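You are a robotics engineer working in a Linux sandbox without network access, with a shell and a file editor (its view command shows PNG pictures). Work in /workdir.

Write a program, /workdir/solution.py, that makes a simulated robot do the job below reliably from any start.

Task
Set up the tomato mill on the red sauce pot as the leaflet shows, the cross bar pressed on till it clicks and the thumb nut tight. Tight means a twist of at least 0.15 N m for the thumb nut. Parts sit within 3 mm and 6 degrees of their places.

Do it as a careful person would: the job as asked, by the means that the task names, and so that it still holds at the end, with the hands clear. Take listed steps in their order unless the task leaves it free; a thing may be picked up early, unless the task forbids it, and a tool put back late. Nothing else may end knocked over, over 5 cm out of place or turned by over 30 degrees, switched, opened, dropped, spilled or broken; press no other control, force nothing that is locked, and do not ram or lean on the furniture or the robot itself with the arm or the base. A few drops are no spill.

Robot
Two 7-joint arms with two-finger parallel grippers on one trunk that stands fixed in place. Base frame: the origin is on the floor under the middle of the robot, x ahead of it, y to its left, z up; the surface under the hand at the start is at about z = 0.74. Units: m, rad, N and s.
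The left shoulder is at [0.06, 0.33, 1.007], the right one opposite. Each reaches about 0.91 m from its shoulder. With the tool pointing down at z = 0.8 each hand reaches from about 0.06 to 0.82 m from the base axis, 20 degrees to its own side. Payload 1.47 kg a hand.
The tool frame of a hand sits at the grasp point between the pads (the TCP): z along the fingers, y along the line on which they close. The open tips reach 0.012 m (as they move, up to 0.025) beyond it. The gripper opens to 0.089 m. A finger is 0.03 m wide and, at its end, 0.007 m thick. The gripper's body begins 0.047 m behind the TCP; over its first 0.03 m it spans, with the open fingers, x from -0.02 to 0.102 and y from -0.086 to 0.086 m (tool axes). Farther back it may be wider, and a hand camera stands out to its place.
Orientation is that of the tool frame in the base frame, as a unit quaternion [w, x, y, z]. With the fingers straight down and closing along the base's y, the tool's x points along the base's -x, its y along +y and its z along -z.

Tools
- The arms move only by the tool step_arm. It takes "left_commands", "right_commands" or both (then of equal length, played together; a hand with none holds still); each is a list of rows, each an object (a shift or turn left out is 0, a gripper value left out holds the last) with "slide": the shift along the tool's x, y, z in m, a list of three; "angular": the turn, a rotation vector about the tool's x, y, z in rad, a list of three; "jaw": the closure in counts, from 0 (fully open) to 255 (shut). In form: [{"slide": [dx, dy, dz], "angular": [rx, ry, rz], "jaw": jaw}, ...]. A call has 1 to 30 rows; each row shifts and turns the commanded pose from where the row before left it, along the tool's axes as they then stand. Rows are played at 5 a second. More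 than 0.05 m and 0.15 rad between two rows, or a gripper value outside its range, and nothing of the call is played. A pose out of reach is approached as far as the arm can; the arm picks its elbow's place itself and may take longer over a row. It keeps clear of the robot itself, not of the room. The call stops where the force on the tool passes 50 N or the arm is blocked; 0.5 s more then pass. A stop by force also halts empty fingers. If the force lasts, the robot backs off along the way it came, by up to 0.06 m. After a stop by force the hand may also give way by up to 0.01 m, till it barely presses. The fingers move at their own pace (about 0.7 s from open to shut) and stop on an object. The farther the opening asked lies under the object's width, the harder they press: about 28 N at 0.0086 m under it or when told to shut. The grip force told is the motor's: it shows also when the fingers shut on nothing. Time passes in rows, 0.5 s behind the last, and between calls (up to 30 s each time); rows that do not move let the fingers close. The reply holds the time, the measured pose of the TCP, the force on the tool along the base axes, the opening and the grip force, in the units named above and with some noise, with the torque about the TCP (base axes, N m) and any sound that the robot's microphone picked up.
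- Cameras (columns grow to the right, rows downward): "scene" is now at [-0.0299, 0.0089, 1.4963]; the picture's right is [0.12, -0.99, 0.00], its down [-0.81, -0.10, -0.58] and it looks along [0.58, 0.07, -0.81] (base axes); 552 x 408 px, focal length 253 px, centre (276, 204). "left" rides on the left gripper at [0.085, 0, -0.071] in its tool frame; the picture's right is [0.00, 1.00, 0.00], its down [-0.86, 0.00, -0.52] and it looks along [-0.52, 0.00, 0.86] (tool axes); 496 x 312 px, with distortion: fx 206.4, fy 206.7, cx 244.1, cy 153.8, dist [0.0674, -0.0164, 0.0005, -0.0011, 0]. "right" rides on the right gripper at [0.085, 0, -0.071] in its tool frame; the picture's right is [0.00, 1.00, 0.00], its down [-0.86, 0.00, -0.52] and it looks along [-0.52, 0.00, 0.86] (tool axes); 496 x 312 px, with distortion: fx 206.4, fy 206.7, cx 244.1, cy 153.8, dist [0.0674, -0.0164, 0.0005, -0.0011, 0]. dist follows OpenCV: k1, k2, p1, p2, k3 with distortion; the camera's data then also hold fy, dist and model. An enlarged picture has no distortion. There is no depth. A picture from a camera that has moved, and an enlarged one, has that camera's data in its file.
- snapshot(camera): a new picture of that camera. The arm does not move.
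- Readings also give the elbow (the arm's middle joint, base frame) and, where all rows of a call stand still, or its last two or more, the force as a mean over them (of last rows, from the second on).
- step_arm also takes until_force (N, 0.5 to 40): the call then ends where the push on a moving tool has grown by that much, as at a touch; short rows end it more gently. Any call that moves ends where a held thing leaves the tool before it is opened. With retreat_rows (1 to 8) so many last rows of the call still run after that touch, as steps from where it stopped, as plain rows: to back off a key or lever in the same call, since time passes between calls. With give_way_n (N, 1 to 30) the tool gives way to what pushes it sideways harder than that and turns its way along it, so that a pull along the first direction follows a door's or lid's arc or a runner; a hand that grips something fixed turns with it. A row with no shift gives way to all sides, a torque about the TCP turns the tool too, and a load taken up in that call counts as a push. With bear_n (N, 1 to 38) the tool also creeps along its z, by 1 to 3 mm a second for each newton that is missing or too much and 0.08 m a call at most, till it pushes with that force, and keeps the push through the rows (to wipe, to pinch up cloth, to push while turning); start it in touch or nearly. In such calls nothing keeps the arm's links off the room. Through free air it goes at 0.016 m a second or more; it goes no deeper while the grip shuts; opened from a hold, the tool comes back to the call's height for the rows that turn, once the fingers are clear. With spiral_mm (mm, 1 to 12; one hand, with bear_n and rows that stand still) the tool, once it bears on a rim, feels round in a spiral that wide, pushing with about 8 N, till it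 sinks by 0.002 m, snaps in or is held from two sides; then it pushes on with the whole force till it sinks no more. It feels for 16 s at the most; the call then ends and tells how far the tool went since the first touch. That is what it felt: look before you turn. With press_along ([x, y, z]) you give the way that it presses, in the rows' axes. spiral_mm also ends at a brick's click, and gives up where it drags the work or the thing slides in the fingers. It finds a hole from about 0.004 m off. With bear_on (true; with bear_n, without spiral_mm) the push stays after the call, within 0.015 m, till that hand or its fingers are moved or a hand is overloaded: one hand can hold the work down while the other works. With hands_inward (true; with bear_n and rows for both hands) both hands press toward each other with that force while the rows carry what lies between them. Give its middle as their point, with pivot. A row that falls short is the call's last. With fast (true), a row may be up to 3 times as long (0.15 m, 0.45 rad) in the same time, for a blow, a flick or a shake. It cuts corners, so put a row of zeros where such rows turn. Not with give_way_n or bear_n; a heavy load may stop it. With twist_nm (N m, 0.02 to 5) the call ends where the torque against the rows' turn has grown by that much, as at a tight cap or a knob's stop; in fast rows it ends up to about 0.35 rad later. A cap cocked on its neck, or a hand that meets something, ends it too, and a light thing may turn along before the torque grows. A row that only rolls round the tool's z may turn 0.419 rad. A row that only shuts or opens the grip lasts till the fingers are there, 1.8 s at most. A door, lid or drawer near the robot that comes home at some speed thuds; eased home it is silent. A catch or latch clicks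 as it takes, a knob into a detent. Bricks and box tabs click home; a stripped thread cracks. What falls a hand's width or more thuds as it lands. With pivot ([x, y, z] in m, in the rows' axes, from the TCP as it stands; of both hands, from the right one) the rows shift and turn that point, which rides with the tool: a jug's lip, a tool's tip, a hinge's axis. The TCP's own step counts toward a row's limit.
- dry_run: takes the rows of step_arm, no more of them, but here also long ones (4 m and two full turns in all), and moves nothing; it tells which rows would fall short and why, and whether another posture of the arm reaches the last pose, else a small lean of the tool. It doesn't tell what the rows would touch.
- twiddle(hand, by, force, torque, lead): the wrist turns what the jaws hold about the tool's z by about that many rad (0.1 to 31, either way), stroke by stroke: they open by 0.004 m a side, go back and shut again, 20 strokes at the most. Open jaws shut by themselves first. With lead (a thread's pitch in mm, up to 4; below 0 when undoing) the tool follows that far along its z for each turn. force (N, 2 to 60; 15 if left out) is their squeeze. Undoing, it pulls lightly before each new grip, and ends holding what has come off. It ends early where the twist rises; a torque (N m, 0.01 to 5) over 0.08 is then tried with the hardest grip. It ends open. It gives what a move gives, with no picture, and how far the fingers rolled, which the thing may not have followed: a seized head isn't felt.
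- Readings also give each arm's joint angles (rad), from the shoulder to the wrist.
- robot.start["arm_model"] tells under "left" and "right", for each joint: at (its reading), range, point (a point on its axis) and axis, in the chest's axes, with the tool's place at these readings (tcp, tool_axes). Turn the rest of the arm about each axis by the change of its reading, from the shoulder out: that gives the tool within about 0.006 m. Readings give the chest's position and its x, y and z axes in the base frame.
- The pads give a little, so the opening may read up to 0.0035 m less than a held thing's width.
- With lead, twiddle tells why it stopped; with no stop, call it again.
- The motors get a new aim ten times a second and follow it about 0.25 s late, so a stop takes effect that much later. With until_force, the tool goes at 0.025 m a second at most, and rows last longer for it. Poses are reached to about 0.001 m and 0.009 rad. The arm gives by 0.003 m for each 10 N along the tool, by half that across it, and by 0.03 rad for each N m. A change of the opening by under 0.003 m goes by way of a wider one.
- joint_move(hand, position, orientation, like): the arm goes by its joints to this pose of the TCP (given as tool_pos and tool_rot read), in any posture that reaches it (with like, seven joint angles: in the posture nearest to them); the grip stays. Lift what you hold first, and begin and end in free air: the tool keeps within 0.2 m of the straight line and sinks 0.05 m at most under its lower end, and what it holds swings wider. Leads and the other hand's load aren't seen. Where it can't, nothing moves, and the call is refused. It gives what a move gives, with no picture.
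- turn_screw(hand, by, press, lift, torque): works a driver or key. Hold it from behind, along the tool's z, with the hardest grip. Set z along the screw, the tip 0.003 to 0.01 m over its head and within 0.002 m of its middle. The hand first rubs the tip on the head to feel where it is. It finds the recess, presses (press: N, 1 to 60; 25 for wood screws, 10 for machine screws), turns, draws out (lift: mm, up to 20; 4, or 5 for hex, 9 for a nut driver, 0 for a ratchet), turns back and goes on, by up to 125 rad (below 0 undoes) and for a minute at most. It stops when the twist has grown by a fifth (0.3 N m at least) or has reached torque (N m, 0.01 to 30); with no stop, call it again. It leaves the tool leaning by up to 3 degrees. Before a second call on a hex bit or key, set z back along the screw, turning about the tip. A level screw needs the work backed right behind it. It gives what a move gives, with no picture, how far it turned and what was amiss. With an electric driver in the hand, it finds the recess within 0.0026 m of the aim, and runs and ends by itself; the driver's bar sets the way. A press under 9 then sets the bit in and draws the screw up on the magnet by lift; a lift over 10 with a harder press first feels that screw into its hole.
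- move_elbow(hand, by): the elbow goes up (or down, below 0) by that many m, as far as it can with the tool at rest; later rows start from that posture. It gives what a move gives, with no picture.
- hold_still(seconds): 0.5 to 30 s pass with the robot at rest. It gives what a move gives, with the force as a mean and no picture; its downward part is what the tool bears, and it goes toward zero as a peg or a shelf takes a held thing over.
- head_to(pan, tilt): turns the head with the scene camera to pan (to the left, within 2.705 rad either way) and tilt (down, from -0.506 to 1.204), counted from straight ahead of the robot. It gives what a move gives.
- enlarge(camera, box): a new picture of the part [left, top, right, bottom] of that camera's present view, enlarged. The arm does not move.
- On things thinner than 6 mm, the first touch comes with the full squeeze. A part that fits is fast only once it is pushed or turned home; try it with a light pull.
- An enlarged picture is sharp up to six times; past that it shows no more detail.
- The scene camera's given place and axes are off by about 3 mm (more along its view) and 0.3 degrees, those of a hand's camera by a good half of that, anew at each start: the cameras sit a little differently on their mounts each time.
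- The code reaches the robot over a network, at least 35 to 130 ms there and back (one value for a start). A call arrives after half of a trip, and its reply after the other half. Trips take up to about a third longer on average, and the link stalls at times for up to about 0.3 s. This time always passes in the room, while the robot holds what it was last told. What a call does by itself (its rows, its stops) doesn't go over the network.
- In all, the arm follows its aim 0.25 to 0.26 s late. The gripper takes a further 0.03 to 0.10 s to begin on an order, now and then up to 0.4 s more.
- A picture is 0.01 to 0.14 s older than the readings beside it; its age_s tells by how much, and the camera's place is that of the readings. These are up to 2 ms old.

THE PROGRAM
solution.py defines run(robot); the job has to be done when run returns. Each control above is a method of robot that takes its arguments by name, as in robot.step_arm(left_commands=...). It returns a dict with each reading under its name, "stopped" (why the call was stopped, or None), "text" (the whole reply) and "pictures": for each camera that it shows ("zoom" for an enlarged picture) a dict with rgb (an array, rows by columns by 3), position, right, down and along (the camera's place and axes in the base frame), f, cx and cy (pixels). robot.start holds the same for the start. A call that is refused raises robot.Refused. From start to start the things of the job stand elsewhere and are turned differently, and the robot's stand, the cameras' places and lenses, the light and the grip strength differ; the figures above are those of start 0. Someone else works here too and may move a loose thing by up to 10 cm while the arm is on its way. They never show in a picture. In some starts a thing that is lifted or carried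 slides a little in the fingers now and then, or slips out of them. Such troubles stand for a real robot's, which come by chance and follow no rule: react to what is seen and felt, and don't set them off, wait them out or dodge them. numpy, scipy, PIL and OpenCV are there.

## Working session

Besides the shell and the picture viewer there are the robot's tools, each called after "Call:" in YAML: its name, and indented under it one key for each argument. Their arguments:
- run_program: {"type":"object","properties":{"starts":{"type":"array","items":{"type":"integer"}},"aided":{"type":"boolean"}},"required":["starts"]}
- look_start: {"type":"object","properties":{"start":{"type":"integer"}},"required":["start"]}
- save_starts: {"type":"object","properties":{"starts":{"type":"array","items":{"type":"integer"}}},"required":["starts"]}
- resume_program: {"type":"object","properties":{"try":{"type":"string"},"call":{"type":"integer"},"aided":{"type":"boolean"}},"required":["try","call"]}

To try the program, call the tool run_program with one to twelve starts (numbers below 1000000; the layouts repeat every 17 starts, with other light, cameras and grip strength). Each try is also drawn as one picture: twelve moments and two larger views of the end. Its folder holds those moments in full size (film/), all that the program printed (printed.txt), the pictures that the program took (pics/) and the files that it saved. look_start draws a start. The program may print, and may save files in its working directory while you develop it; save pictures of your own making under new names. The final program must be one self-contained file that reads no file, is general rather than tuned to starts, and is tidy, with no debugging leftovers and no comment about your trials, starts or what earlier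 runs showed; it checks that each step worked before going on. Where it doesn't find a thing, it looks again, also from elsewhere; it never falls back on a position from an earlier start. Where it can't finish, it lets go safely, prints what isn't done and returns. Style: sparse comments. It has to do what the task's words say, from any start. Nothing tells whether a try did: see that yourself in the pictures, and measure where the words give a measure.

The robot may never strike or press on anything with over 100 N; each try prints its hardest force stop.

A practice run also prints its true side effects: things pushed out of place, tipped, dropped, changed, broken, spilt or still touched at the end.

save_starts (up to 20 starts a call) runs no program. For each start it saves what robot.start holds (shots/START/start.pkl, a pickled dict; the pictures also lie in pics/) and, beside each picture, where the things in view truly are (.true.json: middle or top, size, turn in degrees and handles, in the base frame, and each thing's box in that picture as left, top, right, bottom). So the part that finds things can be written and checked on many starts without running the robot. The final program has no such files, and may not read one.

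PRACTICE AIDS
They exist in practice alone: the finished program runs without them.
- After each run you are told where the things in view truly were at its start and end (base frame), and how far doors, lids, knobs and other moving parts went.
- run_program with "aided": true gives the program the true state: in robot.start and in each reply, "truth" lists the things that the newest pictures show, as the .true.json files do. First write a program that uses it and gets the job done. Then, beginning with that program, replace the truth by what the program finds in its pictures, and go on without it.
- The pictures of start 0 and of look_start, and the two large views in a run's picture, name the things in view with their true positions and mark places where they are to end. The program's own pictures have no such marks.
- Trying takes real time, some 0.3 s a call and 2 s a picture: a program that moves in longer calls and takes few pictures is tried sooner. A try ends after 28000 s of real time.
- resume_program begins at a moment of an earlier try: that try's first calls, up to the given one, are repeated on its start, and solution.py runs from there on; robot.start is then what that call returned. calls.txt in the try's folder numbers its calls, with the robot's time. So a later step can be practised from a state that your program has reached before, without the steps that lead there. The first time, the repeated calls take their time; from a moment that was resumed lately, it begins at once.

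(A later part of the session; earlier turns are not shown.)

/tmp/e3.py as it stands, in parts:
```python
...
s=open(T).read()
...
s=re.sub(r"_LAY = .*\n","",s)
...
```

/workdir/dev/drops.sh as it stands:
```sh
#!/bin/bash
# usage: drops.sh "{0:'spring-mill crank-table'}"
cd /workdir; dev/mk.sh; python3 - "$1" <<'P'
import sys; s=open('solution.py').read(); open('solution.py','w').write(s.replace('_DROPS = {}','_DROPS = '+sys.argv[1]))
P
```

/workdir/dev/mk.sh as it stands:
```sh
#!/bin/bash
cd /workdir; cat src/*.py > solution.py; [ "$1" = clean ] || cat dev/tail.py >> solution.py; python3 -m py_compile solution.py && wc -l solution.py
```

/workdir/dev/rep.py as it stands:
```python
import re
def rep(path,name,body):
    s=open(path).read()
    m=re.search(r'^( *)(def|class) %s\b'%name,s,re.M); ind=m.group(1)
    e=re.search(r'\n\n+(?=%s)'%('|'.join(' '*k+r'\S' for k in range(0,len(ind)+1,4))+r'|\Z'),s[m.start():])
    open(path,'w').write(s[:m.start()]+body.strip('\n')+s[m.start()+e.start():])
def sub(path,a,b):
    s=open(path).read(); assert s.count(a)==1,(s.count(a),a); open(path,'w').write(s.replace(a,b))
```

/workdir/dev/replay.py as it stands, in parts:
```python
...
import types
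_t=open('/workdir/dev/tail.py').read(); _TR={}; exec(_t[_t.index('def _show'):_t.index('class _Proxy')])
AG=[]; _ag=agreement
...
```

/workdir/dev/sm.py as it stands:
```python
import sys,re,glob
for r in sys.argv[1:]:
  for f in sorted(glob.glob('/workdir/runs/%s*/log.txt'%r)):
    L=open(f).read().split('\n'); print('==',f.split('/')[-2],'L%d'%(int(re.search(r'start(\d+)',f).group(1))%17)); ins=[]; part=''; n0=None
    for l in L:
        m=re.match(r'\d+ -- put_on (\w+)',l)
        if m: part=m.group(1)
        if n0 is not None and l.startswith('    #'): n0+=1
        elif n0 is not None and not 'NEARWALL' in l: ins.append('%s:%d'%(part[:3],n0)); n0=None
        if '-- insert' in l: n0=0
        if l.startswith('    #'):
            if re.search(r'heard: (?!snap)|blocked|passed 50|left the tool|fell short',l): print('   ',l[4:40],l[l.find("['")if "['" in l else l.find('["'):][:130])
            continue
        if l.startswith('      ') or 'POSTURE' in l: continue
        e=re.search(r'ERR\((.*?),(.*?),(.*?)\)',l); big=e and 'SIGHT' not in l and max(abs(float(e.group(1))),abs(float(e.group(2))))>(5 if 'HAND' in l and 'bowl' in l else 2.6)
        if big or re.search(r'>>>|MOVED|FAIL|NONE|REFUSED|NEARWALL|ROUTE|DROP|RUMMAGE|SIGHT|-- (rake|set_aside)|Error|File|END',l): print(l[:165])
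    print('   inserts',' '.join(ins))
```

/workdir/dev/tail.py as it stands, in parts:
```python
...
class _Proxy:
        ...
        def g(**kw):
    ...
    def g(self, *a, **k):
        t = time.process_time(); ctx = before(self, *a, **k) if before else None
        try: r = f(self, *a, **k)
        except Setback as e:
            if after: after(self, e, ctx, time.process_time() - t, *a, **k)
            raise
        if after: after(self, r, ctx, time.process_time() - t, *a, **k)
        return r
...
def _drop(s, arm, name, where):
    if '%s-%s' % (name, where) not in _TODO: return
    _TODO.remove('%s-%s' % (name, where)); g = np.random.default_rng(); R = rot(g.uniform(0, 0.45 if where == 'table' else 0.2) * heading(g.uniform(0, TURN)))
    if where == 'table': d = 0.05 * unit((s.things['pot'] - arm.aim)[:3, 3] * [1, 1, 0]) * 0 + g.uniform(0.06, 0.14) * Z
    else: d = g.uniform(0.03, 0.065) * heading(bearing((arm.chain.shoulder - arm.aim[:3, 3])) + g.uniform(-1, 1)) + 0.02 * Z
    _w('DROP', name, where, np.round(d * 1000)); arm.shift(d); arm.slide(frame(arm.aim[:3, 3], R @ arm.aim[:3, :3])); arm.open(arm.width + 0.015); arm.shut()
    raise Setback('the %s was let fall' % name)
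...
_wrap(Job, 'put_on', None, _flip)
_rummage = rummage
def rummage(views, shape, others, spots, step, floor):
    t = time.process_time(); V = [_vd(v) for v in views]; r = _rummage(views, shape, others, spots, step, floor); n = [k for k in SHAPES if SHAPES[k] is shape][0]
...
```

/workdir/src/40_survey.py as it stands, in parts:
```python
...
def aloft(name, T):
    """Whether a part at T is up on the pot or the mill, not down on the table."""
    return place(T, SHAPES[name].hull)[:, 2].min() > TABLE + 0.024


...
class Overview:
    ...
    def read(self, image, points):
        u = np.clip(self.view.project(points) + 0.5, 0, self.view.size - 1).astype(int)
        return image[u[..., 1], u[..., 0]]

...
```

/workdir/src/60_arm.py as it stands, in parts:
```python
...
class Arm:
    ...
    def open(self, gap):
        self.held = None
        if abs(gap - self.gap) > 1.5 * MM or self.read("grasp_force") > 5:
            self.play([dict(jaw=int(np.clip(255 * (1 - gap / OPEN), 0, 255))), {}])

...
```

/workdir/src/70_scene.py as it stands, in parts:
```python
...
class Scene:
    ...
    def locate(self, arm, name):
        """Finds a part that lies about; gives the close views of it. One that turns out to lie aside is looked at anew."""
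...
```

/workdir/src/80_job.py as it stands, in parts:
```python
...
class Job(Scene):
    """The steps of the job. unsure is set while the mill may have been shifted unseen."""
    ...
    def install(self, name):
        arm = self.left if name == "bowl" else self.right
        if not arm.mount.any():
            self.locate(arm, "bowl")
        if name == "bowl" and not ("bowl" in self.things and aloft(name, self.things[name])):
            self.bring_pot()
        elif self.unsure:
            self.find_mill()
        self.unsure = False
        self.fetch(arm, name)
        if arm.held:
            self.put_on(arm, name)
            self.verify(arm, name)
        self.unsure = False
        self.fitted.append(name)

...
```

Call:
run_program:
  starts: [220,221,222,223,224,225,226,227,228,229,230,231]
  aided: true

```text
start 220: the program ran to its end; ended at 800 s after 411 calls; force stops 0; side effects: none; picture: runs/038_start220/film.png
truly, at the start (base frame, m): sauce pot middle [0.533, 0.078, 0.79], turned -4.0 degrees; mill bowl middle [0.533, 0.378, 0.788], turned -72.0 degrees; sieve disc middle [0.438, -0.149, 0.751], turned 51.0 degrees; mill paddle middle [0.714, -0.351, 0.801], turned -6.0 degrees; coil spring middle [0.495, -0.42, 0.765], turned 32.0 degrees; mill crank middle [0.411, -0.292, 0.765], turned -136.0 degrees; cross bar middle [0.436, -0.408, 0.744], turned -14.0 degrees; thumb nut middle [0.639, -0.481, 0.75], turned 21.0 degrees; drying board middle [0.654, -0.25, 0.754], turned -101.0 degrees
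truly, at the end (base frame, m): sauce pot middle [0.533, 0.078, 0.79], turned -4.0 degrees; mill bowl middle [0.481, 0.08, 0.852], turned 86.0 degrees; sieve disc middle [0.535, 0.077, 0.819], turned 47.0 degrees; mill paddle middle [0.534, 0.077, 0.872], turned -48.0 degrees; coil spring middle [0.533, 0.077, 0.871], turned 6.0 degrees; mill crank middle [0.501, 0.105, 0.93], turned 138.0 degrees; cross bar middle [0.534, 0.076, 0.892], turned 86.0 degrees; thumb nut middle [0.532, 0.078, 0.928], turned -121.0 degrees
('The mill is set up.',)

start 221: the program ran to its end; ended at 177 s after 145 calls; force stops 0; side effects: none; picture: runs/038_start221/film.png
truly, at the start (base frame, m): sauce pot middle [0.592, 0.064, 0.79], turned -6.0 degrees; mill bowl middle [0.451, 0.381, 0.788], turned 61.0 degrees; sieve disc middle [0.363, -0.13, 0.751], turned 104.0 degrees; mill paddle middle [0.557, -0.391, 0.8], turned 154.0 degrees; coil spring middle [0.693, -0.247, 0.757], turned 87.0 degrees; mill crank middle [0.332, -0.242, 0.765], turned -6.0 degrees; cross bar middle [0.402, -0.346, 0.744], turned 26.0 degrees; thumb nut middle [0.551, -0.226, 0.75], turned 13.0 degrees; drying board middle [0.635, -0.185, 0.754], turned -90.0 degrees
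truly, at the end (base frame, m): sauce pot middle [0.592, 0.064, 0.79], turned -6.0 degrees; mill bowl middle [0.548, 0.072, 0.836], turned 93.0 degrees; sieve disc middle [0.363, -0.13, 0.751], turned 104.0 degrees; mill paddle middle [0.557, -0.391, 0.8], turned 154.0 degrees; coil spring middle [0.693, -0.247, 0.757], turned 87.0 degrees; mill crank middle [0.332, -0.242, 0.765], turned -6.0 degrees; cross bar middle [0.402, -0.346, 0.744], turned 26.0 degrees; thumb nut middle [0.551, -0.226, 0.75], turned 13.0 degrees
('Not done: fit the bowl, fit the disc,

start 222: the program ran to its end; ended at 823 s after 464 calls; force stops 0; side effects: none; picture: runs/038_start222/film.png
truly, at the start (base frame, m): sauce pot middle [0.664, 0.075, 0.79], turned -1.0 degrees; mill bowl middle [0.618, 0.382, 0.788], turned -3.0 degrees; sieve disc middle [0.422, -0.063, 0.751], turned 69.0 degrees; mill paddle middle [0.573, -0.414, 0.8], turned -94.0 degrees; coil spring middle [0.758, -0.271, 0.769], turned -108.0 degrees; mill crank middle [0.643, -0.192, 0.765], turned -1.0 degrees; cross bar middle [0.578, -0.361, 0.744], turned -26.0 degrees; thumb nut middle [0.629, -0.101, 0.75], turned -59.0 degrees
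truly, at the end (base frame, m): sauce pot middle [0.605, 0.044, 0.79], turned -2.0 degrees; mill bowl middle [0.552, 0.046, 0.852], turned 87.0 degrees; sieve disc middle [0.604, 0.043, 0.819], turned 128.0 degrees; mill paddle middle [0.604, 0.044, 0.871], turned 131.0 degrees; coil spring middle [0.603, 0.044, 0.871], turned 89.0 degrees; mill crank middle [0.574, 0.071, 0.931], turned 138.0 degrees; cross bar middle [0.605, 0.043, 0.892], turned -93.0 degrees; thumb nut middle [0.604, 0.044, 0.928], turned 1.0 degrees
('The mill is set up.',)

start 223: the program ran to its end; ended at 925 s after 549 calls; force stops 0; side effects: none; picture: runs/038_start223/film.png
truly, at the start (base frame, m): sauce pot middle [0.61, 0.08, 0.79], turned 0.0 degrees; mill bowl middle [0.629, 0.387, 0.788], turned -48.0 degrees; sieve disc middle [0.551, -0.104, 0.751], turned 21.0 degrees; mill paddle middle [0.654, -0.38, 0.8], turned -128.0 degrees; coil spring middle [0.781, -0.213, 0.757], turned -88.0 degrees; mill crank middle [0.5, -0.256, 0.765], turned 111.0 degrees; cross bar middle [0.49, -0.361, 0.744], turned 0.0 degrees; thumb nut middle [0.585, -0.257, 0.75], turned 55.0 degrees; drying board middle [0.685, -0.185, 0.754], turned -90.0 degrees
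truly, at the end (base frame, m): sauce pot middle [0.579, 0.073, 0.79], turned -1.0 degrees; mill bowl middle [0.527, 0.074, 0.852], turned 89.0 degrees; sieve disc middle [0.581, 0.073, 0.819], turned 21.0 degrees; mill paddle middle [0.58, 0.073, 0.871], turned -35.0 degrees; coil spring middle [0.579, 0.074, 0.871], turned -52.0 degrees; mill crank middle [0.542, 0.093, 0.93], turned 152.0 degrees; cross bar middle [0.58, 0.072, 0.892], turned 89.0 degrees; thumb nut middle [0.578, 0.074, 0.928], turned 14.0 degrees
('The mill is set up.',)

start 224: the program ran to its end; ended at 938 s after 488 calls; force stops 0; side effects: none; picture: runs/038_start224/film.png
truly, at the start (base frame, m): sauce pot middle [0.616, 0.065, 0.79], turned -3.0 degrees; mill bowl middle [0.673, 0.363, 0.788], turned -55.0 degrees; sieve disc middle [0.528, -0.174, 0.751], turned 13.0 degrees; mill paddle middle [0.648, -0.401, 0.8], turned -93.0 degrees; coil spring middle [0.73, -0.092, 0.757], turned 43.0 degrees; mill crank middle [0.424, -0.035, 0.765], turned 85.0 degrees; cross bar middle [0.632, -0.466, 0.744], turned -16.0 degrees; thumb nut middle [0.782, -0.338, 0.75], turned -44.0 degrees; drying board middle [0.678, -0.233, 0.754], turned -88.0 degrees
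truly, at the end (base frame, m): sauce pot middle [0.597, 0.055, 0.79], turned -3.0 degrees; mill bowl middle [0.544, 0.056, 0.852], turned 87.0 degrees; sieve disc middle [0.597, 0.053, 0.819], turned 37.0 degrees; mill paddle middle [0.597, 0.054, 0.871], turned -78.0 degrees; coil spring middle [0.597, 0.055, 0.871], turned 51.0 degrees; mill crank middle [0.583, 0.094, 0.93], turned 109.0 degrees; cross bar middle [0.597, 0.054, 0.892], turned 87.0 degrees; thumb nut middle [0.596, 0.055, 0.928], turned -112.0 degrees
('The mill is set up.',)

start 225: the program ran to its end; ended at 1050 s after 560 calls; force stops 0; side effects: none; picture: runs/038_start225/film.png
truly, at the start (base frame, m): sauce pot middle [0.579, 0.031, 0.79], turned 1.0 degrees; mill bowl middle [0.474, 0.351, 0.788], turned 25.0 degrees; sieve disc middle [0.442, -0.164, 0.751], turned -44.0 degrees; mill paddle middle [0.582, -0.494, 0.801], turned 22.0 degrees; coil spring middle [0.726, -0.334, 0.757], turned -17.0 degrees; mill crank middle [0.464, -0.32, 0.765], turned 56.0 degrees; cross bar middle [0.527, -0.424, 0.744], turned -14.0 degrees; thumb nut middle [0.36, -0.021, 0.75], turned -124.0 degrees; drying board middle [0.635, -0.235, 0.754], turned -90.0 degrees
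truly, at the end (base frame, m): sauce pot middle [0.579, 0.031, 0.79], turned 1.0 degrees; mill bowl middle [0.528, 0.029, 0.852], turned 90.0 degrees; sieve disc middle [0.581, 0.03, 0.819], turned -35.0 degrees; mill paddle middle [0.58, 0.03, 0.871], turned 132.0 degrees; coil spring middle [0.58, 0.031, 0.871], turned 74.0 degrees; mill crank middle [0.549, 0.058, 0.93], turned 138.0 degrees; cross bar middle [0.58, 0.03, 0.892], turned 90.0 degrees; thumb nut middle [0.579, 0.031, 0.928], turned 152.0 degrees
('The mill is set up.',)

start 226: the program ran to its end; ended at 862 s after 443 calls; force stops 0; side effects: none; picture: runs/038_start226/film.png
truly, at the start (base frame, m): sauce pot middle [0.63, 0.08, 0.79], turned -7.0 degrees; mill bowl middle [0.503, 0.406, 0.788], turned 28.0 degrees; sieve disc middle [0.421, -0.124, 0.751], turned 177.0 degrees; mill paddle middle [0.598, -0.362, 0.801], turned -143.0 degrees; coil spring middle [0.603, -0.064, 0.757], turned -97.0 degrees; mill crank middle [0.565, -0.135, 0.765], turned 155.0 degrees; cross bar middle [0.568, -0.406, 0.744], turned -33.0 degrees; thumb nut middle [0.465, -0.229, 0.75], turned -76.0 degrees; drying board middle [0.685, -0.185, 0.754], turned -90.0 degrees
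truly, at the end (base frame, m): sauce pot middle [0.59, 0.059, 0.79], turned -8.0 degrees; mill bowl middle [0.539, 0.066, 0.852], turned 82.0 degrees; sieve disc middle [0.592, 0.058, 0.819], turned -130.0 degrees; mill paddle middle [0.591, 0.059, 0.872], turned -138.0 degrees; coil spring middle [0.59, 0.059, 0.871], turned -180.0 degrees; mill crank middle [0.559, 0.087, 0.93], turned 138.0 degrees; cross bar middle [0.591, 0.058, 0.892], turned -98.0 degrees; thumb nut middle [0.589, 0.06, 0.928], turned 141.0 degrees
('The mill is set up.',)

start 227: the program ran to its end; ended at 862 s after 464 calls; force stops 0; side effects: none; picture: runs/038_start227/film.png
truly, at the start (base frame, m): sauce pot middle [0.554, -0.028, 0.79], turned -1.0 degrees; mill bowl middle [0.503, 0.296, 0.788], turned -123.0 degrees; sieve disc middle [0.489, -0.217, 0.751], turned -33.0 degrees; mill paddle middle [0.625, -0.427, 0.8], turned -166.0 degrees; coil spring middle [0.676, -0.145, 0.757], turned 6.0 degrees; mill crank middle [0.476, -0.414, 0.765], turned -113.0 degrees; cross bar middle [0.537, -0.542, 0.744], turned 179.0 degrees; drying board middle [0.649, -0.289, 0.754], turned -96.0 degrees; tomato mill leaflet middle [0.839, 0.022, 0.873], turned -93.0 degrees
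truly, at the end (base frame, m): sauce pot middle [0.554, -0.028, 0.79], turned -1.0 degrees; mill bowl middle [0.502, -0.029, 0.852], turned 89.0 degrees; sieve disc middle [0.555, -0.03, 0.819], turned -3.0 degrees; mill paddle middle [0.555, -0.03, 0.872], turned 41.0 degrees; coil spring middle [0.554, -0.03, 0.871], turned -123.0 degrees; mill crank middle [0.523, -0.001, 0.93], turned 138.0 degrees; cross bar middle [0.555, -0.03, 0.892], turned -91.0 degrees; thumb nut middle [0.553, -0.029, 0.928], turned -88.0 degrees
('The mill is set up.',)

start 228: the program ran to its end; ended at 813 s after 445 calls; force stops 0; side effects: none; picture: runs/038_start228/film.png
truly, at the start (base frame, m): sauce pot middle [0.571, 0.041, 0.79], turned -4.0 degrees; mill bowl middle [0.661, 0.352, 0.788], turned -50.0 degrees; sieve disc middle [0.367, -0.194, 0.751], turned 66.0 degrees; mill paddle middle [0.344, -0.374, 0.801], turned -60.0 degrees; coil spring middle [0.528, -0.086, 0.757], turned -158.0 degrees; mill crank middle [0.697, -0.436, 0.765], turned 138.0 degrees; cross bar middle [0.487, -0.386, 0.744], turned 10.0 degrees; thumb nut middle [0.805, -0.044, 0.75], turned -125.0 degrees; drying board middle [0.685, -0.235, 0.754], turned -90.0 degrees
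truly, at the end (base frame, m): sauce pot middle [0.571, 0.041, 0.79], turned -4.0 degrees; mill bowl middle [0.519, 0.044, 0.852], turned 86.0 degrees; sieve disc middle [0.573, 0.042, 0.819], turned 39.0 degrees; mill paddle middle [0.571, 0.042, 0.872], turned -48.0 degrees; coil spring middle [0.57, 0.042, 0.871], turned -169.0 degrees; mill crank middle [0.538, 0.069, 0.93], turned 139.0 degrees; cross bar middle [0.571, 0.041, 0.892], turned 86.0 degrees; thumb nut middle [0.57, 0.042, 0.928], turned 124.0 degrees
('The mill is set up.',)

start 229: the program ran to its end; ended at 853 s after 457 calls; force stops 0; side effects: none; picture: runs/038_start229/film.png
truly, at the start (base frame, m): sauce pot middle [0.56, 0.08, 0.79], turned 0.0 degrees; mill bowl middle [0.568, 0.362, 0.788], turned 107.0 degrees; sieve disc middle [0.321, -0.035, 0.751], turned 87.0 degrees; mill paddle middle [0.714, -0.102, 0.8], turned -87.0 degrees; coil spring middle [0.585, -0.319, 0.748], turned 6.0 degrees; mill crank middle [0.376, -0.43, 0.765], turned 156.0 degrees; cross bar middle [0.527, -0.352, 0.744], turned 1.0 degrees; thumb nut middle [0.331, -0.206, 0.75], turned -146.0 degrees; drying board middle [0.619, -0.192, 0.754], turned -95.0 degrees
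truly, at the end (base frame, m): sauce pot middle [0.56, 0.08, 0.79], turned 0.0 degrees; mill bowl middle [0.508, 0.079, 0.852], turned 90.0 degrees; sieve disc middle [0.561, 0.079, 0.819], turned 5.0 degrees; mill paddle middle [0.56, 0.08, 0.872], turned -139.0 degrees; coil spring middle [0.56, 0.08, 0.871], turned -34.0 degrees; mill crank middle [0.528, 0.108, 0.93], turned 138.0 degrees; cross bar middle [0.561, 0.079, 0.892], turned 90.0 degrees; thumb nut middle [0.559, 0.081, 0.928], turned 51.0 degrees
('The mill is set up.',)

start 230: the program ran to its end; ended at 886 s after 455 calls; force stops 0; side effects: none; picture: runs/038_start230/film.png
truly, at the start (base frame, m): sauce pot middle [0.686, -0.107, 0.79], turned -5.0 degrees; mill bowl middle [0.691, 0.161, 0.788], turned -84.0 degrees; sieve disc middle [0.564, -0.305, 0.751], turned -16.0 degrees; mill paddle middle [0.724, -0.577, 0.8], turned 94.0 degrees; coil spring middle [0.546, -0.56, 0.757], turned -168.0 degrees; mill crank middle [0.61, -0.458, 0.765], turned -108.0 degrees; cross bar middle [0.579, -0.619, 0.744], turned -9.0 degrees; drying board middle [0.735, -0.385, 0.754], turned -90.0 degrees
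truly, at the end (base frame, m): sauce pot middle [0.686, -0.107, 0.79], turned -5.0 degrees; mill bowl middle [0.634, -0.103, 0.852], turned 84.0 degrees; sieve disc middle [0.688, -0.109, 0.819], turned 47.0 degrees; mill paddle middle [0.687, -0.108, 0.872], turned -50.0 degrees; coil spring middle [0.686, -0.107, 0.871], turned 50.0 degrees; mill crank middle [0.655, -0.079, 0.93], turned 137.0 degrees; cross bar middle [0.687, -0.108, 0.892], turned 84.0 degrees; thumb nut middle [0.685, -0.107, 0.928], turned -14.0 degrees
('The mill is set up.',)

start 231: the program ran to its end; ended at 816 s after 453 calls; force stops 0; side effects: none; picture: runs/038_start231/film.png
truly, at the start (base frame, m): sauce pot middle [0.459, 0.029, 0.79], turned -171.0 degrees; mill bowl middle [0.608, 0.337, 0.788], turned -67.0 degrees; sieve disc middle [0.368, -0.165, 0.751], turned 103.0 degrees; mill paddle middle [0.731, -0.277, 0.801], turned -147.0 degrees; coil spring middle [0.527, -0.545, 0.757], turned 64.0 degrees; mill crank middle [0.411, -0.334, 0.765], turned -161.0 degrees; cross bar middle [0.359, -0.451, 0.744], turned 171.0 degrees; thumb nut middle [0.497, -0.255, 0.75], turned -174.0 degrees
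truly, at the end (base frame, m): sauce pot middle [0.459, 0.029, 0.79], turned -171.0 degrees; mill bowl middle [0.407, 0.02, 0.852], turned 99.0 degrees; sieve disc middle [0.461, 0.028, 0.819], turned 111.0 degrees; mill paddle middle [0.46, 0.029, 0.871], turned 129.0 degrees; coil spring middle [0.46, 0.03, 0.871], turned -19.0 degrees; mill crank middle [0.429, 0.058, 0.93], turned 136.0 degrees; cross bar middle [0.459, 0.028, 0.892], turned -81.0 degrees; thumb nut middle [0.459, 0.03, 0.928], turned -35.0 degrees
('The mill is set up.',)
```

```bash
cd /workdir; python3 dev/sm.py 038 | grep -v -E 'NONE|looking further' | cut -c1-150 | head -90
```

```text
== 038_start220 L16
800 >>> The mill is set up.
800 END cpu 139 rss 249 
   inserts bow:14 dis:11 pad:17 spr:39 bar:29 cra:18 nut:12
== 038_start221 L0
96 DROP bowl mill [-8. 44. 20.]
102 >>> setback: the bowl was let fall
108 MATCH#5 pot FAIL [0.11 0.25] (590.0,59.6,740.0) y-91.5 l0.0 ERR(-2.1,-4.4,-0.0) dy-85.5 tilt0 cpu1 
113 SIGHT#6 pot [] cpu0
124 SIGHT#7 pot [] cpu0
124 >>> setback: the pot is nowhere to be seen
129 SIGHT#8 pot [] cpu1
140 SIGHT#9 pot [] cpu0
140 >>> setback: the pot is nowhere to be seen
144 SIGHT#10 pot [] cpu1
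155 SIGHT#11 pot [] cpu0
155 >>> setback: the pot is nowhere to be seen
160 SIGHT#12 pot [] cpu1
173 SIGHT#13 pot [] cpu0
173 >>> setback: the pot is nowhere to be seen
177 >>> Not done: fit the bowl, fit the disc, fit the paddle, fit the spring, fit the bar, fit the crank, fit the nut, tighten the nut, centre the mil
177 END cpu 64 rss 362 
   inserts 
== 038_start222 L1
380 -- set_aside call 244
823 >>> The mill is set up.
823 END cpu 144 rss 250 
   inserts bow:13 dis:11 pad:17 spr:41 bar:71 cra:18 nut:14
== 038_start223 L2
77 >>> setback: the hand did not get hold of the pot
86 MATCH#3 pot FAIL [0.14 0.1 ] (630.5,58.3,740.0) y-120.5 l0.0 ERR(-49.5,-15.7,-0.0) dy60.5 tilt0 cpu2 
97 SIGHT#4 pot ['(681.2,74.4,740.0) y178.8 l0.0ERR(1.2,0.5,0.0) dy-0.2 tilt0'] cpu1
422 -- set_aside call 272
925 >>> The mill is set up.
925 END cpu 155 rss 261 
   inserts bow:13 dis:10 pad:16 spr:39 bar:70 bar:22 cra:19 nut:13
== 038_start224 L3
340 >>> setback: the spring does not sit in its place
364 RUMMAGE#39 spring 729 [0.51 0.54] (602.8,54.4,884.2) y-3.9 l146.0 ERR(-2.1,0.7,-1.5) dy0.0 tilt0 cpu32
    #255 step_arm r t419.7 p[623.4, -464 ['stopped in row 7 (right hand): the held thing left the tool; the commanded pose is now the measured one']
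420 >>> setback: the bar slipped out of the hand
448 -- set_aside call 269
569 >>> setback: the crank does not sit in its place
592 RUMMAGE#64 crank 729 [0.79 0.64] (596.7,56.0,908.5) y119.0 l7.3 ERR(0.6,0.1,-0.1) dy0.0 tilt8 cpu37
938 >>> The mill is set up.
938 END cpu 233 rss 249 
   inserts bow:14 dis:11 pad:17 spr:38 bar:28 cra:20 nut:13
== 038_start225 L4
355 -- set_aside call 220
412 -- set_aside call 251
426 >>> setback: flipped
524 HAND#47 bar ok [0.72, 0.76, 0.75, 0.76] d [-0.3  0.  -0.4] [-0.  -0.9  0.1] (359.5,-100.6,1120.0) y-179.1 l89.9 ERR(-0.4,3.4,0.9) dy0.9 tilt90 cpu
536 GRASP#48 bar ok [0.75 0.61] (359.2,-108.5,1119.9) y0.9 l91.4 ERR(-0.9,3.5,0.3) dy0.9 tilt90 gap 24.2
541 -- set_aside call 347
554 >>> setback: the bar did not click on
1050 >>> The mill is set up.
1050 END cpu 167 rss 249 
   inserts bow:13 dis:10 pad:17 spr:39 bar:34 bar:21 cra:18 nut:14
== 038_start226 L5
386 -- set_aside call 239
862 >>> The mill is set up.
862 END cpu 154 rss 248 
   inserts bow:12 dis:11 pad:17 spr:40 bar:28 cra:18 nut:13
== 038_start227 L6
326 -- rake bar call 216
364 -- set_aside call 233
458 BASE#48 bowl MOVED [0.78] (553.2,-26.1,803.6) y179.3 l0.3 ERR(0.4,1.7,-0.5) dy0.3 tilt0 gap 22.3
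862 >>> The mill is set up.
862 END cpu 160 rss 250 
   inserts bow:14 dis:11 pad:17 spr:39 bar:22 cra:20 nut:21
== 038_start228 L7
411 >>> setback: the hand did not get hold of the crank
421 MATCH#44 crank FAIL [0.11 0.06] (738.9,-450.4,751.9) y119.9 l3.3 ERR(-35.8,15.9,10.1) dy2.9 tilt0 cpu0 
424 SIGHT#45 crank ['(774.2,-463.4,740.0) y116.8 l0.0ERR(-1.4,2.1,-0.0) dy-0.2 tilt0'] cpu1
813 >>> The mill is set up.
813 END cpu 154 rss 282 
   inserts bow:13 dis:11 pad:17 spr:40 bar:22 cra:30 nut:9
== 038_start229 L8
275 ROUTE#28 cpu6 cost 1 stops 3 held spring from (575.1,-307.4,804.5) y-99.1 l132.0 to (539.7,63.0,986.2) y-135.7 l135.5
427 -- set_aside call 280
744 MATCH#60 crank ok [0.68 0.8 ] (556.5,84.7,903.4) y139.4 l0.6 ERR(-0.4,2.8,-1.0) dy0.4 tilt1 cpu1 
853 >>> The mill is set up.
853 END cpu 166 rss 250 
   inserts bow:14 dis:11 pad:16 spr:39 bar:23 cra:21 nut:14
== 038_start230 L9
93 -- set_aside call 37
397 -- set_aside call 244
886 >>> The mill is set up.
886 END cpu 167 rss 252 
   inserts bow:14 dis:11 pad:17 spr:39 bar:22 cra:19 nut:23
```

```bash
cd /workdir; ls runs/038_start221/film; cat dev/resume.py; grep -n -B12 -A12 'DROP' runs/038_start221/log.txt | cut -c1-150; grep -E 'hand did not get' -B8 runs/038_start223/log.txt runs/038_start228/log.txt -h | cut -c1-150
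```

```text
00_0s.png
01_11s.png
02_44s.png
03_61s.png
04_80s.png
05_94s.png
06_114s.png
07_122s.png
08_138s.png
09_145s.png
10_162s.png
11_177s.png
# usage: resume.py RUN step [part]  -> builds solution.py that starts at that step; prints the call to resume from
import sys,pickle,glob,re,base64,zlib,os,numpy as np
d=glob.glob('/workdir/runs/'+sys.argv[1]+'*')[0]; f=open(d+'/state.pkl','rb')
idx='survey bowl disc paddle spring bar crank nut tighten centre'.split().index(sys.argv[2])
for _ in range(idx+1): st=pickle.load(f)
st['idx']=idx
start=pickle.load(open('/workdir/shots/%d/start.pkl'%(int(re.search(r'start(\d+)',d).group(1))%17),'rb'))
for p in start['pictures'].values(): p['rgb']=np.zeros_like(p['rgb'])
os.system('/workdir/dev/mk.sh'); s=open('/workdir/solution.py').read()
open('/workdir/solution.py','w').write(s.replace('_RESUME = None','_RESUME = %r'%base64.b64encode(zlib.compress(pickle.dumps((st,start))))))
print(d,'call',st['n'])
32-74 PLAN bowl  tilt 25 pitch 25 yaw 33 gap 18 q [-0.52 -0.12  0.    2.5   0.6   0.84 -0.38] cpu0
33-    #33 step_arm l t79.5 p[469.6, 408.3, 961.6] F[0.6, 0.8, 0.2] M[-0.03, 0.0, 0.02] gap 18.7 q3 -0.04 
34-    #34 joint_move l t81.7 p[430.8, 456.3, 875.8] F[0.2, -0.5, 0.1] M[0.04, 0.03, 0.0] gap 18.7 q3 -0.07 
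35-    #36 step_arm l t82.8 p[431.1, 456.2, 876.1] F[-0.2, -0.5, -0.3] M[0.01, -0.01, -0.01] gap 18.7 q3 -0.07 
36-    #37 step_arm l t86.4 p[447.4, 431.6, 812.6] F[-0.8, -0.3, -0.5] M[-0.01, 0.01, -0.03] gap 18.7 q3 -0.02 
37-    #38 step_arm l t87.8 p[447.4, 431.4, 812.8] F[-0.8, -0.7, 0.7] M[-0.39, -0.28, -0.08] gap 4.5 q3 -0.02 
38-88 GRASP#3 bowl ok [0.83 0.83 0.7 ] (496.6,353.5,740.4) y150.7 l0.1 ERR(0.1,-2.2,0.4) dy-0.3 tilt0 gap 4.5
39-    #39 step_arm l t89.8 p[445.8, 430.8, 842.5] F[0.3, 0.4, -4.0] M[0.24, 0.07, -0.04] gap 4.5 q3 -0.02 
40-90 HAND#4 bowl ok [0.48, 0.47, 0.48, 0.46] d [ 0.5 -0.1 -0.3] [ 2.1  0.2 -0.4] (494.7,356.0,766.8) y151.2 l2.3 ERR(-0.1,-1.2,4.7) dy0.2 tilt2 cpu2
41-90 -- put_on bowl call 40
42-    #41 joint_move l t94.1 p[479.5, 379.8, 1009.0] F[0.0, -0.7, -4.4] M[0.24, 0.06, 0.01] gap 4.5 q3 -0.03 
43-    #42 joint_move l t96.2 p[515.5, 115.1, 941.0] F[0.0, -0.1, -3.7] M[0.23, 0.19, 0.01] gap 4.1 q3 0.03 
44:96 DROP bowl mill [-8. 44. 20.]
45-    #43 step_arm l t97.6 p[506.9, 159.0, 961.4] F[-0.4, 0.2, -4.4] M[0.17, 0.21, 0.01] gap 4.1 q3 -0.03 
46-    #44 step_arm l t98.9 p[507.1, 158.1, 961.6] F[-0.4, 0.1, -4.0] M[0.23, 0.17, 0.01] gap 4.1 q3 -0.07 
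47-    #45 step_arm l t100.1 p[507.4, 157.2, 962.5] F[0.2, 0.6, 0.5] M[0.01, 0.0, 0.0] gap 20.1 q3 -0.07 
48-    #46 step_arm l t101.5 p[507.3, 157.2, 962.3] F[0.2, 0.4, 0.2] M[-0.04, 0.0, -0.01] gap 0.0 q3 -0.07 
49-102 >>> setback: the bowl was let fall
50-102 -- back_off call 46
51-102 -- back_off call 46
52-    #47 step_arm l t102.9 p[506.7, 158.2, 985.0] F[0.7, -0.3, -0.1] M[-0.02, 0.02, 0.01] gap 0.0 q3 -0.06 
53-103 -- install bowl call 47
54-103 -- bring_pot call 47
55-    #48 joint_move l t104.7 p[564.6, 49.6, 946.7] F[0.5, 0.0, 0.0] M[-0.01, 0.02, -0.01] gap 0.0 q3 0.02 
56-    #50 joint_move l t107.7 p[539.9, 76.2, 940.9] F[0.8, -0.2, 0.1] M[-0.01, -0.02, 0.01] gap 0.0 q3 -0.11 
    #28 joint_move l t65.9 p[565.7, 114.8, 938.7] F[0.2, -0.1, 0.4] M[-0.05, 0.0, 0.01] gap 89.0 q3 0.13 
66 MATCH#1 pot ok [0.84 0.78] (610.6,80.4,740.2) y0.3 l0.1 ERR(0.5,0.3,0.2) dy0.3 tilt0 cpu1 
66 -- drag pot call 29
    #30 step_arm l t69.3 p[565.9, 114.8, 938.8] F[-1.4, -0.2, 0.4] M[0.01, 0.01, 0.0] gap 21.6 q3 0.13 
    #31 joint_move l t70.8 p[548.0, 142.6, 915.8] F[-0.6, 0.3, 0.2] M[-0.03, 0.0, 0.01] gap 21.6 q3 -0.04 
    #33 step_arm l t71.7 p[547.5, 142.3, 915.9] F[1.2, 0.1, -0.7] M[0.01, -0.01, -0.01] gap 21.6 q3 -0.04 
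    #34 step_arm l t75.5 p[547.7, 142.9, 845.3] F[0.3, 0.0, -0.1] M[0.02, -0.01, 0.0] gap 21.6 q3 -0.03 
    #35 step_arm l t76.7 p[547.7, 142.8, 845.3] F[0.3, -0.3, -0.7] M[-0.02, 0.01, -0.01] gap 0.1 q3 -0.03 
77 GRASP#2 pot the hand did not get hold of the pot [0.82 0.78 0.65] (610.5,80.5,740.2) y0.1 l0.1 ERR(0.4,0.4,0.1) dy0.1 tilt0 gap 0.1
77 >>> setback: the hand did not get hold of the pot
--
399 MATCH#42 crank ok [0.62 0.68] (727.0,-463.8,740.0) y138.3 l0.0 ERR(-0.4,-0.3,-0.0) dy0.3 tilt0 cpu1 
399 HOLDS crank False 0 cpu0
399 PLAN crank makeshift tilt 15 pitch 15 yaw -100 gap 40 q [-0.01  0.61  0.    1.48 -0.29  1.1   1.87] cpu0
    #269 step_arm r t404.0 p[664.6, -410.6, 879.9] F[-0.2, 0.4, 0.2] M[0.05, 0.04, 0.01] gap 39.4 q3 -0.05 
    #270 joint_move r t405.4 p[671.1, -390.4, 867.7] F[0.3, -0.3, -0.3] M[0.0, -0.02, 0.01] gap 39.4 q3 -0.02 
    #272 step_arm r t406.3 p[670.9, -390.5, 867.3] F[0.3, -0.4, -0.5] M[0.03, 0.02, 0.0] gap 39.4 q3 -0.02 
    #273 step_arm r t409.9 p[667.7, -408.8, 799.2] F[-0.3, -0.1, -0.4] M[0.03, 0.0, 0.0] gap 39.4 q3 -0.04 
    #274 step_arm r t411.1 p[667.2, -408.6, 799.1] F[-0.9, 0.2, -0.2] M[0.01, -0.01, -0.03] gap 0.0 q3 -0.04 
411 GRASP#43 crank the hand did not get hold of the crank [0.61 0.67 0.61] (727.1,-463.5,739.9) y138.5 l0.0 ERR(-0.4,-0.1,-0.1) dy0.5 tilt0 gap 0.0
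411 >>> setback: the hand did not get hold of the crank
```

```bash
cd /workdir; cat > /tmp/e.py <<'E'
exec(open('dev/rep.py').read())
J='src/80_job.py'; T='dev/tail.py'
sub(J,'''        if not arm.mount.any():
            self.locate(arm, "bowl")
        if name == "bowl" and not ("bowl" in self.things and aloft(name, self.things[name])):
''','''        if name == "bowl" or not arm.mount.any():
            self.locate(arm, "bowl")
        if name == "bowl" and not aloft(name, self.things[name]):
''')
sub(T,"else: d = g.uniform(0.03, 0.065)","else: d = g.uniform(0.03 * (name != 'bowl'), 0.065)")
sub(T,"_rummage = rummage\n","""_persist = Job.persist
Job.persist = lambda s, step, *a: False if s.fitted and 'stop-' + s.fitted[-1] in _TODO else _persist(s, step, *a)
_rummage = rummage
""")
E
python3 /tmp/e.py; dev/drops.sh "{k:'bowl-mill stop-bowl' for k in range(232,240)}"
```

```text
2069 solution.py
```

Call:
run_program:
  starts: [232,233,234,235,236,237]
  aided: true

```text
start 232: the program ran to its end; ended at 247 s after 71 calls; force stops 0; side effects: none; picture: runs/039_start232/film.png
truly, at the start (base frame, m): sauce pot middle [0.548, 0.032, 0.79], turned -176.0 degrees; mill bowl middle [0.616, 0.402, 0.788], turned 109.0 degrees; sieve disc middle [0.471, -0.175, 0.751], turned 63.0 degrees; mill paddle middle [0.773, -0.405, 0.8], turned -79.0 degrees; coil spring middle [0.703, -0.241, 0.748], turned 86.0 degrees; mill crank middle [0.474, -0.343, 0.765], turned 6.0 degrees; cross bar middle [0.558, -0.444, 0.744], turned 2.0 degrees; thumb nut middle [0.675, -0.303, 0.75], turned 163.0 degrees
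truly, at the end (base frame, m): sauce pot middle [0.548, 0.032, 0.79], turned -176.0 degrees; mill bowl middle [0.498, 0.031, 0.852], turned 87.0 degrees; sieve disc middle [0.471, -0.175, 0.751], turned 63.0 degrees; mill paddle middle [0.773, -0.405, 0.8], turned -79.0 degrees; coil spring middle [0.703, -0.241, 0.748], turned 86.0 degrees; mill crank middle [0.474, -0.343, 0.765], turned 6.0 degrees; cross bar middle [0.558, -0.444, 0.744], turned 2.0 degrees; thumb nut middle [0.675, -0.303, 0.75], turned 163.0 degrees
('Not done: fit the disc, fit the paddle

start 233: the program ran to its end; ended at 333 s after 120 calls; force stops 0; side effects: none; picture: runs/039_start233/film.png
truly, at the start (base frame, m): sauce pot middle [0.725, 0.113, 0.79], turned 180.0 degrees; mill bowl middle [0.557, 0.397, 0.788], turned -67.0 degrees; sieve disc middle [0.475, -0.065, 0.751], turned -133.0 degrees; mill paddle middle [0.814, -0.062, 0.801], turned -151.0 degrees; coil spring middle [0.698, -0.289, 0.748], turned -1.0 degrees; mill crank middle [0.505, -0.22, 0.765], turned 0.0 degrees; cross bar middle [0.646, -0.32, 0.744], turned -4.0 degrees; thumb nut middle [0.574, -0.38, 0.75], turned -8.0 degrees
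truly, at the end (base frame, m): sauce pot middle [0.574, 0.08, 0.79], turned 179.0 degrees; mill bowl middle [0.522, 0.082, 0.852], turned 89.0 degrees; sieve disc middle [0.475, -0.065, 0.751], turned -133.0 degrees; mill paddle middle [0.814, -0.062, 0.801], turned -151.0 degrees; coil spring middle [0.698, -0.289, 0.748], turned -1.0 degrees; mill crank middle [0.505, -0.22, 0.765], turned 0.0 degrees; cross bar middle [0.646, -0.32, 0.744], turned -4.0 degrees; thumb nut middle [0.574, -0.38, 0.75], turned -8.0 degrees
('Not done: fit the disc, fit the paddle

start 234: the program ran to its end; ended at 254 s after 74 calls; force stops 0; side effects: none; picture: runs/039_start234/film.png
truly, at the start (base frame, m): sauce pot middle [0.65, -0.028, 0.79], turned -95.0 degrees; mill bowl middle [0.562, 0.316, 0.788], turned -136.0 degrees; sieve disc middle [0.359, -0.106, 0.751], turned -16.0 degrees; mill paddle middle [0.493, -0.52, 0.8], turned -80.0 degrees; coil spring middle [0.657, -0.312, 0.769], turned -106.0 degrees; mill crank middle [0.486, -0.255, 0.765], turned -158.0 degrees; cross bar middle [0.345, -0.396, 0.744], turned -9.0 degrees; thumb nut middle [0.478, -0.091, 0.75], turned -143.0 degrees; drying board middle [0.654, -0.313, 0.754], turned -123.0 degrees
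truly, at the end (base frame, m): sauce pot middle [0.65, -0.028, 0.79], turned -95.0 degrees; mill bowl middle [0.656, 0.021, 0.852], turned -4.0 degrees; sieve disc middle [0.359, -0.106, 0.751], turned -16.0 degrees; mill paddle middle [0.493, -0.52, 0.8], turned -80.0 degrees; coil spring middle [0.657, -0.312, 0.769], turned -106.0 degrees; mill crank middle [0.486, -0.255, 0.765], turned -158.0 degrees; cross bar middle [0.345, -0.396, 0.744], turned -9.0 degrees; thumb nut middle [0.478, -0.091, 0.75], turned -143.0 degrees
('Not done: fit the disc, fit the paddle

start 235: the program ran to its end; ended at 246 s after 74 calls; force stops 0; side effects: none; picture: runs/039_start235/film.png
truly, at the start (base frame, m): sauce pot middle [0.548, 0.092, 0.79], turned 0.0 degrees; mill bowl middle [0.525, 0.388, 0.788], turned 72.0 degrees; sieve disc middle [0.392, -0.121, 0.751], turned 72.0 degrees; mill paddle middle [0.685, -0.115, 0.812], turned -2.0 degrees; coil spring middle [0.494, -0.165, 0.757], turned -54.0 degrees; mill crank middle [0.513, -0.272, 0.765], turned -10.0 degrees; cross bar middle [0.575, -0.398, 0.744], turned -164.0 degrees; thumb nut middle [0.829, -0.189, 0.75], turned -72.0 degrees; drying board middle [0.641, -0.191, 0.754], turned -90.0 degrees
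truly, at the end (base frame, m): sauce pot middle [0.548, 0.092, 0.79], turned 0.0 degrees; mill bowl middle [0.491, 0.093, 0.852], turned 93.0 degrees; sieve disc middle [0.392, -0.121, 0.751], turned 72.0 degrees; mill paddle middle [0.685, -0.115, 0.812], turned -2.0 degrees; coil spring middle [0.494, -0.165, 0.757], turned -54.0 degrees; mill crank middle [0.513, -0.272, 0.765], turned -10.0 degrees; cross bar middle [0.575, -0.398, 0.744], turned -164.0 degrees; thumb nut middle [0.829, -0.189, 0.75], turned -72.0 degrees
('Not done: fit the disc, fit the paddle

start 236: the program ran to its end; ended at 295 s after 104 calls; force stops 0; side effects: none; picture: runs/039_start236/film.png
truly, at the start (base frame, m): sauce pot middle [0.635, 0.008, 0.79], turned 4.0 degrees; mill bowl middle [0.495, 0.297, 0.788], turned -5.0 degrees; sieve disc middle [0.397, -0.293, 0.751], turned 76.0 degrees; mill paddle middle [0.716, -0.175, 0.801], turned 93.0 degrees; coil spring middle [0.666, -0.266, 0.769], turned -134.0 degrees; mill crank middle [0.372, -0.04, 0.765], turned -173.0 degrees; cross bar middle [0.64, -0.426, 0.744], turned -10.0 degrees; thumb nut middle [0.518, -0.525, 0.75], turned 156.0 degrees
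truly, at the end (base frame, m): sauce pot middle [0.634, 0.008, 0.79], turned 4.0 degrees; mill bowl middle [0.582, 0.006, 0.852], turned 95.0 degrees; sieve disc middle [0.397, -0.293, 0.751], turned 76.0 degrees; mill paddle middle [0.716, -0.175, 0.801], turned 93.0 degrees; coil spring middle [0.666, -0.266, 0.769], turned -134.0 degrees; mill crank middle [0.372, -0.04, 0.765], turned -173.0 degrees; cross bar middle [0.64, -0.426, 0.744], turned -10.0 degrees; thumb nut middle [0.518, -0.525, 0.75], turned 156.0 degrees
('Not done: fit the disc, fit the paddle

start 237: the program ran to its end; ended at 295 s after 103 calls; force stops 0; side effects: none; picture: runs/039_start237/film.png
truly, at the start (base frame, m): sauce pot middle [0.533, 0.078, 0.79], turned -4.0 degrees; mill bowl middle [0.533, 0.378, 0.788], turned -72.0 degrees; sieve disc middle [0.438, -0.149, 0.751], turned 51.0 degrees; mill paddle middle [0.714, -0.351, 0.801], turned -6.0 degrees; coil spring middle [0.495, -0.42, 0.765], turned 32.0 degrees; mill crank middle [0.411, -0.292, 0.765], turned -136.0 degrees; cross bar middle [0.436, -0.408, 0.744], turned -14.0 degrees; thumb nut middle [0.639, -0.481, 0.75], turned 21.0 degrees; drying board middle [0.654, -0.25, 0.754], turned -101.0 degrees
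truly, at the end (base frame, m): sauce pot middle [0.533, 0.079, 0.79], turned -3.0 degrees; mill bowl middle [0.481, 0.083, 0.852], turned 86.0 degrees; sieve disc middle [0.438, -0.149, 0.751], turned 51.0 degrees; mill paddle middle [0.714, -0.351, 0.801], turned -6.0 degrees; coil spring middle [0.495, -0.42, 0.765], turned 32.0 degrees; mill crank middle [0.411, -0.292, 0.765], turned -136.0 degrees; cross bar middle [0.436, -0.408, 0.744], turned -14.0 degrees; thumb nut middle [0.639, -0.481, 0.75], turned 21.0 degrees
('Not done: fit the disc, fit the paddle
```

```bash
cd /workdir; python3 dev/sm.py 039 | grep -v -E 'NONE|looking further|Not done' | cut -c1-150 | head -70
```

```text
== 039_start232 L11
95 DROP bowl mill [-8. 28. 20.]
99 >>> setback: the bowl was let fall
103 SIGHT#5 bowl [] cpu34
146 RUMMAGE#6 bowl 3751 [0.78 0.67 0.63] (550.2,27.0,804.1) y176.9 l0.1 ERR(0.2,-1.3,0.2) dy-0.1 tilt0 cpu158
180 RUMMAGE#7 bowl 729 [0.88 0.68] (550.3,26.8,803.8) y177.0 l0.4 ERR(0.3,-1.2,-0.3) dy-0.0 tilt0 cpu63
215 RUMMAGE#9 bowl 729 [0.84 0.64] (550.3,27.0,804.1) y176.9 l0.3 ERR(0.2,-1.1,0.0) dy-0.1 tilt0 cpu56
247 END cpu 364 rss 253 
   inserts 
== 039_start233 L12
134 DROP bowl mill [-17.  25.  20.]
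138 >>> setback: the bowl was let fall
143 SIGHT#7 bowl [] cpu24
183 RUMMAGE#8 bowl 3752 [0.69 0.52 0.55] (584.8,102.8,796.8) y-174.7 l16.4 ERR(0.6,0.3,39.2) dy-2.7 tilt16 cpu160
218 RUMMAGE#9 bowl 729 [0.69 0.62] (584.7,103.0,796.8) y-174.8 l16.4 ERR(0.7,0.4,39.2) dy-2.8 tilt16 cpu56
252 RUMMAGE#11 bowl 729 [0.66 0.77] (584.6,102.7,796.5) y-174.6 l15.8 ERR(0.5,0.5,39.4) dy-2.6 tilt16 cpu52
333 END cpu 363 rss 255 
   inserts bow:14
== 039_start234 L13
100 DROP bowl mill [-2.  3. 20.]
105 >>> setback: the bowl was let fall
110 SIGHT#5 bowl [] cpu27
153 RUMMAGE#6 bowl 3753 [0.81 0.53 0.67] (653.6,-30.7,804.0) y86.2 l0.3 ERR(1.0,0.2,-0.2) dy0.2 tilt0 cpu161
187 RUMMAGE#7 bowl 729 [0.86 0.73] (653.7,-31.5,804.1) y86.2 l0.5 ERR(1.1,-0.3,-0.3) dy0.2 tilt0 cpu60
221 RUMMAGE#9 bowl 729 [0.84 0.51] (653.8,-30.5,803.2) y86.3 l0.5 ERR(1.3,0.7,-1.1) dy0.3 tilt0 cpu57
254 END cpu 360 rss 265 
   inserts 
== 039_start235 L14
94 DROP bowl mill [-6. -0. 20.]
98 >>> setback: the bowl was let fall
102 SIGHT#5 bowl [] cpu30
146 RUMMAGE#6 bowl 3752 [0.81 0.6  0.67] (544.5,94.9,804.1) y-176.7 l0.1 ERR(1.5,-0.8,0.3) dy0.3 tilt0 cpu159
180 RUMMAGE#7 bowl 729 [0.81 0.68] (544.6,95.1,804.0) y-176.7 l0.3 ERR(1.5,-0.5,-0.0) dy0.3 tilt0 cpu62
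214 RUMMAGE#9 bowl 729 [0.81 0.68] (544.6,94.7,804.1) y-176.7 l0.1 ERR(1.6,-1.0,0.3) dy0.3 tilt0 cpu51
246 END cpu 352 rss 251 
   inserts 
== 039_start236 L15
96 DROP bowl mill [-44.  -5.  20.]
100 >>> setback: the bowl was let fall
105 SIGHT#5 bowl [] cpu30
148 RUMMAGE#6 bowl 3752 [0.67 0.55 0.56] (611.0,8.0,798.2) y-171.7 l15.2 ERR(-4.1,2.2,11.7) dy0.3 tilt15 cpu156
182 RUMMAGE#7 bowl 729 [0.64 0.58] (610.7,7.0,798.7) y-171.7 l15.3 ERR(-4.3,1.1,12.0) dy0.3 tilt15 cpu64
182 MATCH#8 bowl ok [0.64 0.58] (610.7,7.0,798.7) y-171.7 l15.3 ERR(-4.3,1.1,12.0) dy0.3 tilt15 cpu1 
216 RUMMAGE#9 bowl 729 [0.68 0.55] (611.2,8.2,797.4) y-171.6 l14.9 ERR(-4.0,2.2,11.0) dy0.4 tilt15 cpu59
216 MATCH#10 bowl ok [0.68 0.55] (611.2,8.2,797.3) y-171.7 l15.0 ERR(-4.0,2.1,10.9) dy0.3 tilt15 cpu1 
255 GRASP#11 bowl ok [0.68 0.54 0.49] (611.3,8.2,797.3) y-171.7 l14.9 ERR(-4.0,2.2,11.0) dy0.3 tilt15 gap 4.2
295 END cpu 373 rss 257 
   inserts bow:14
== 039_start237 L16
97 DROP bowl mill [-28.   8.  20.]
102 >>> setback: the bowl was let fall
106 SIGHT#5 bowl [] cpu28
148 RUMMAGE#6 bowl 3752 [0.83 0.65 0.58] (534.3,70.6,807.1) y172.4 l2.9 ERR(0.5,-0.1,5.5) dy0.4 tilt3 cpu159
182 RUMMAGE#7 bowl 729 [0.85 0.66] (534.0,70.6,806.8) y172.4 l3.2 ERR(0.2,-0.2,4.9) dy0.4 tilt3 cpu61
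217 RUMMAGE#9 bowl 729 [0.87 0.64] (534.0,70.9,806.6) y172.4 l3.1 ERR(0.2,0.1,4.8) dy0.4 tilt3 cpu57
295 END cpu 364 rss 253 
   inserts bow:14
```

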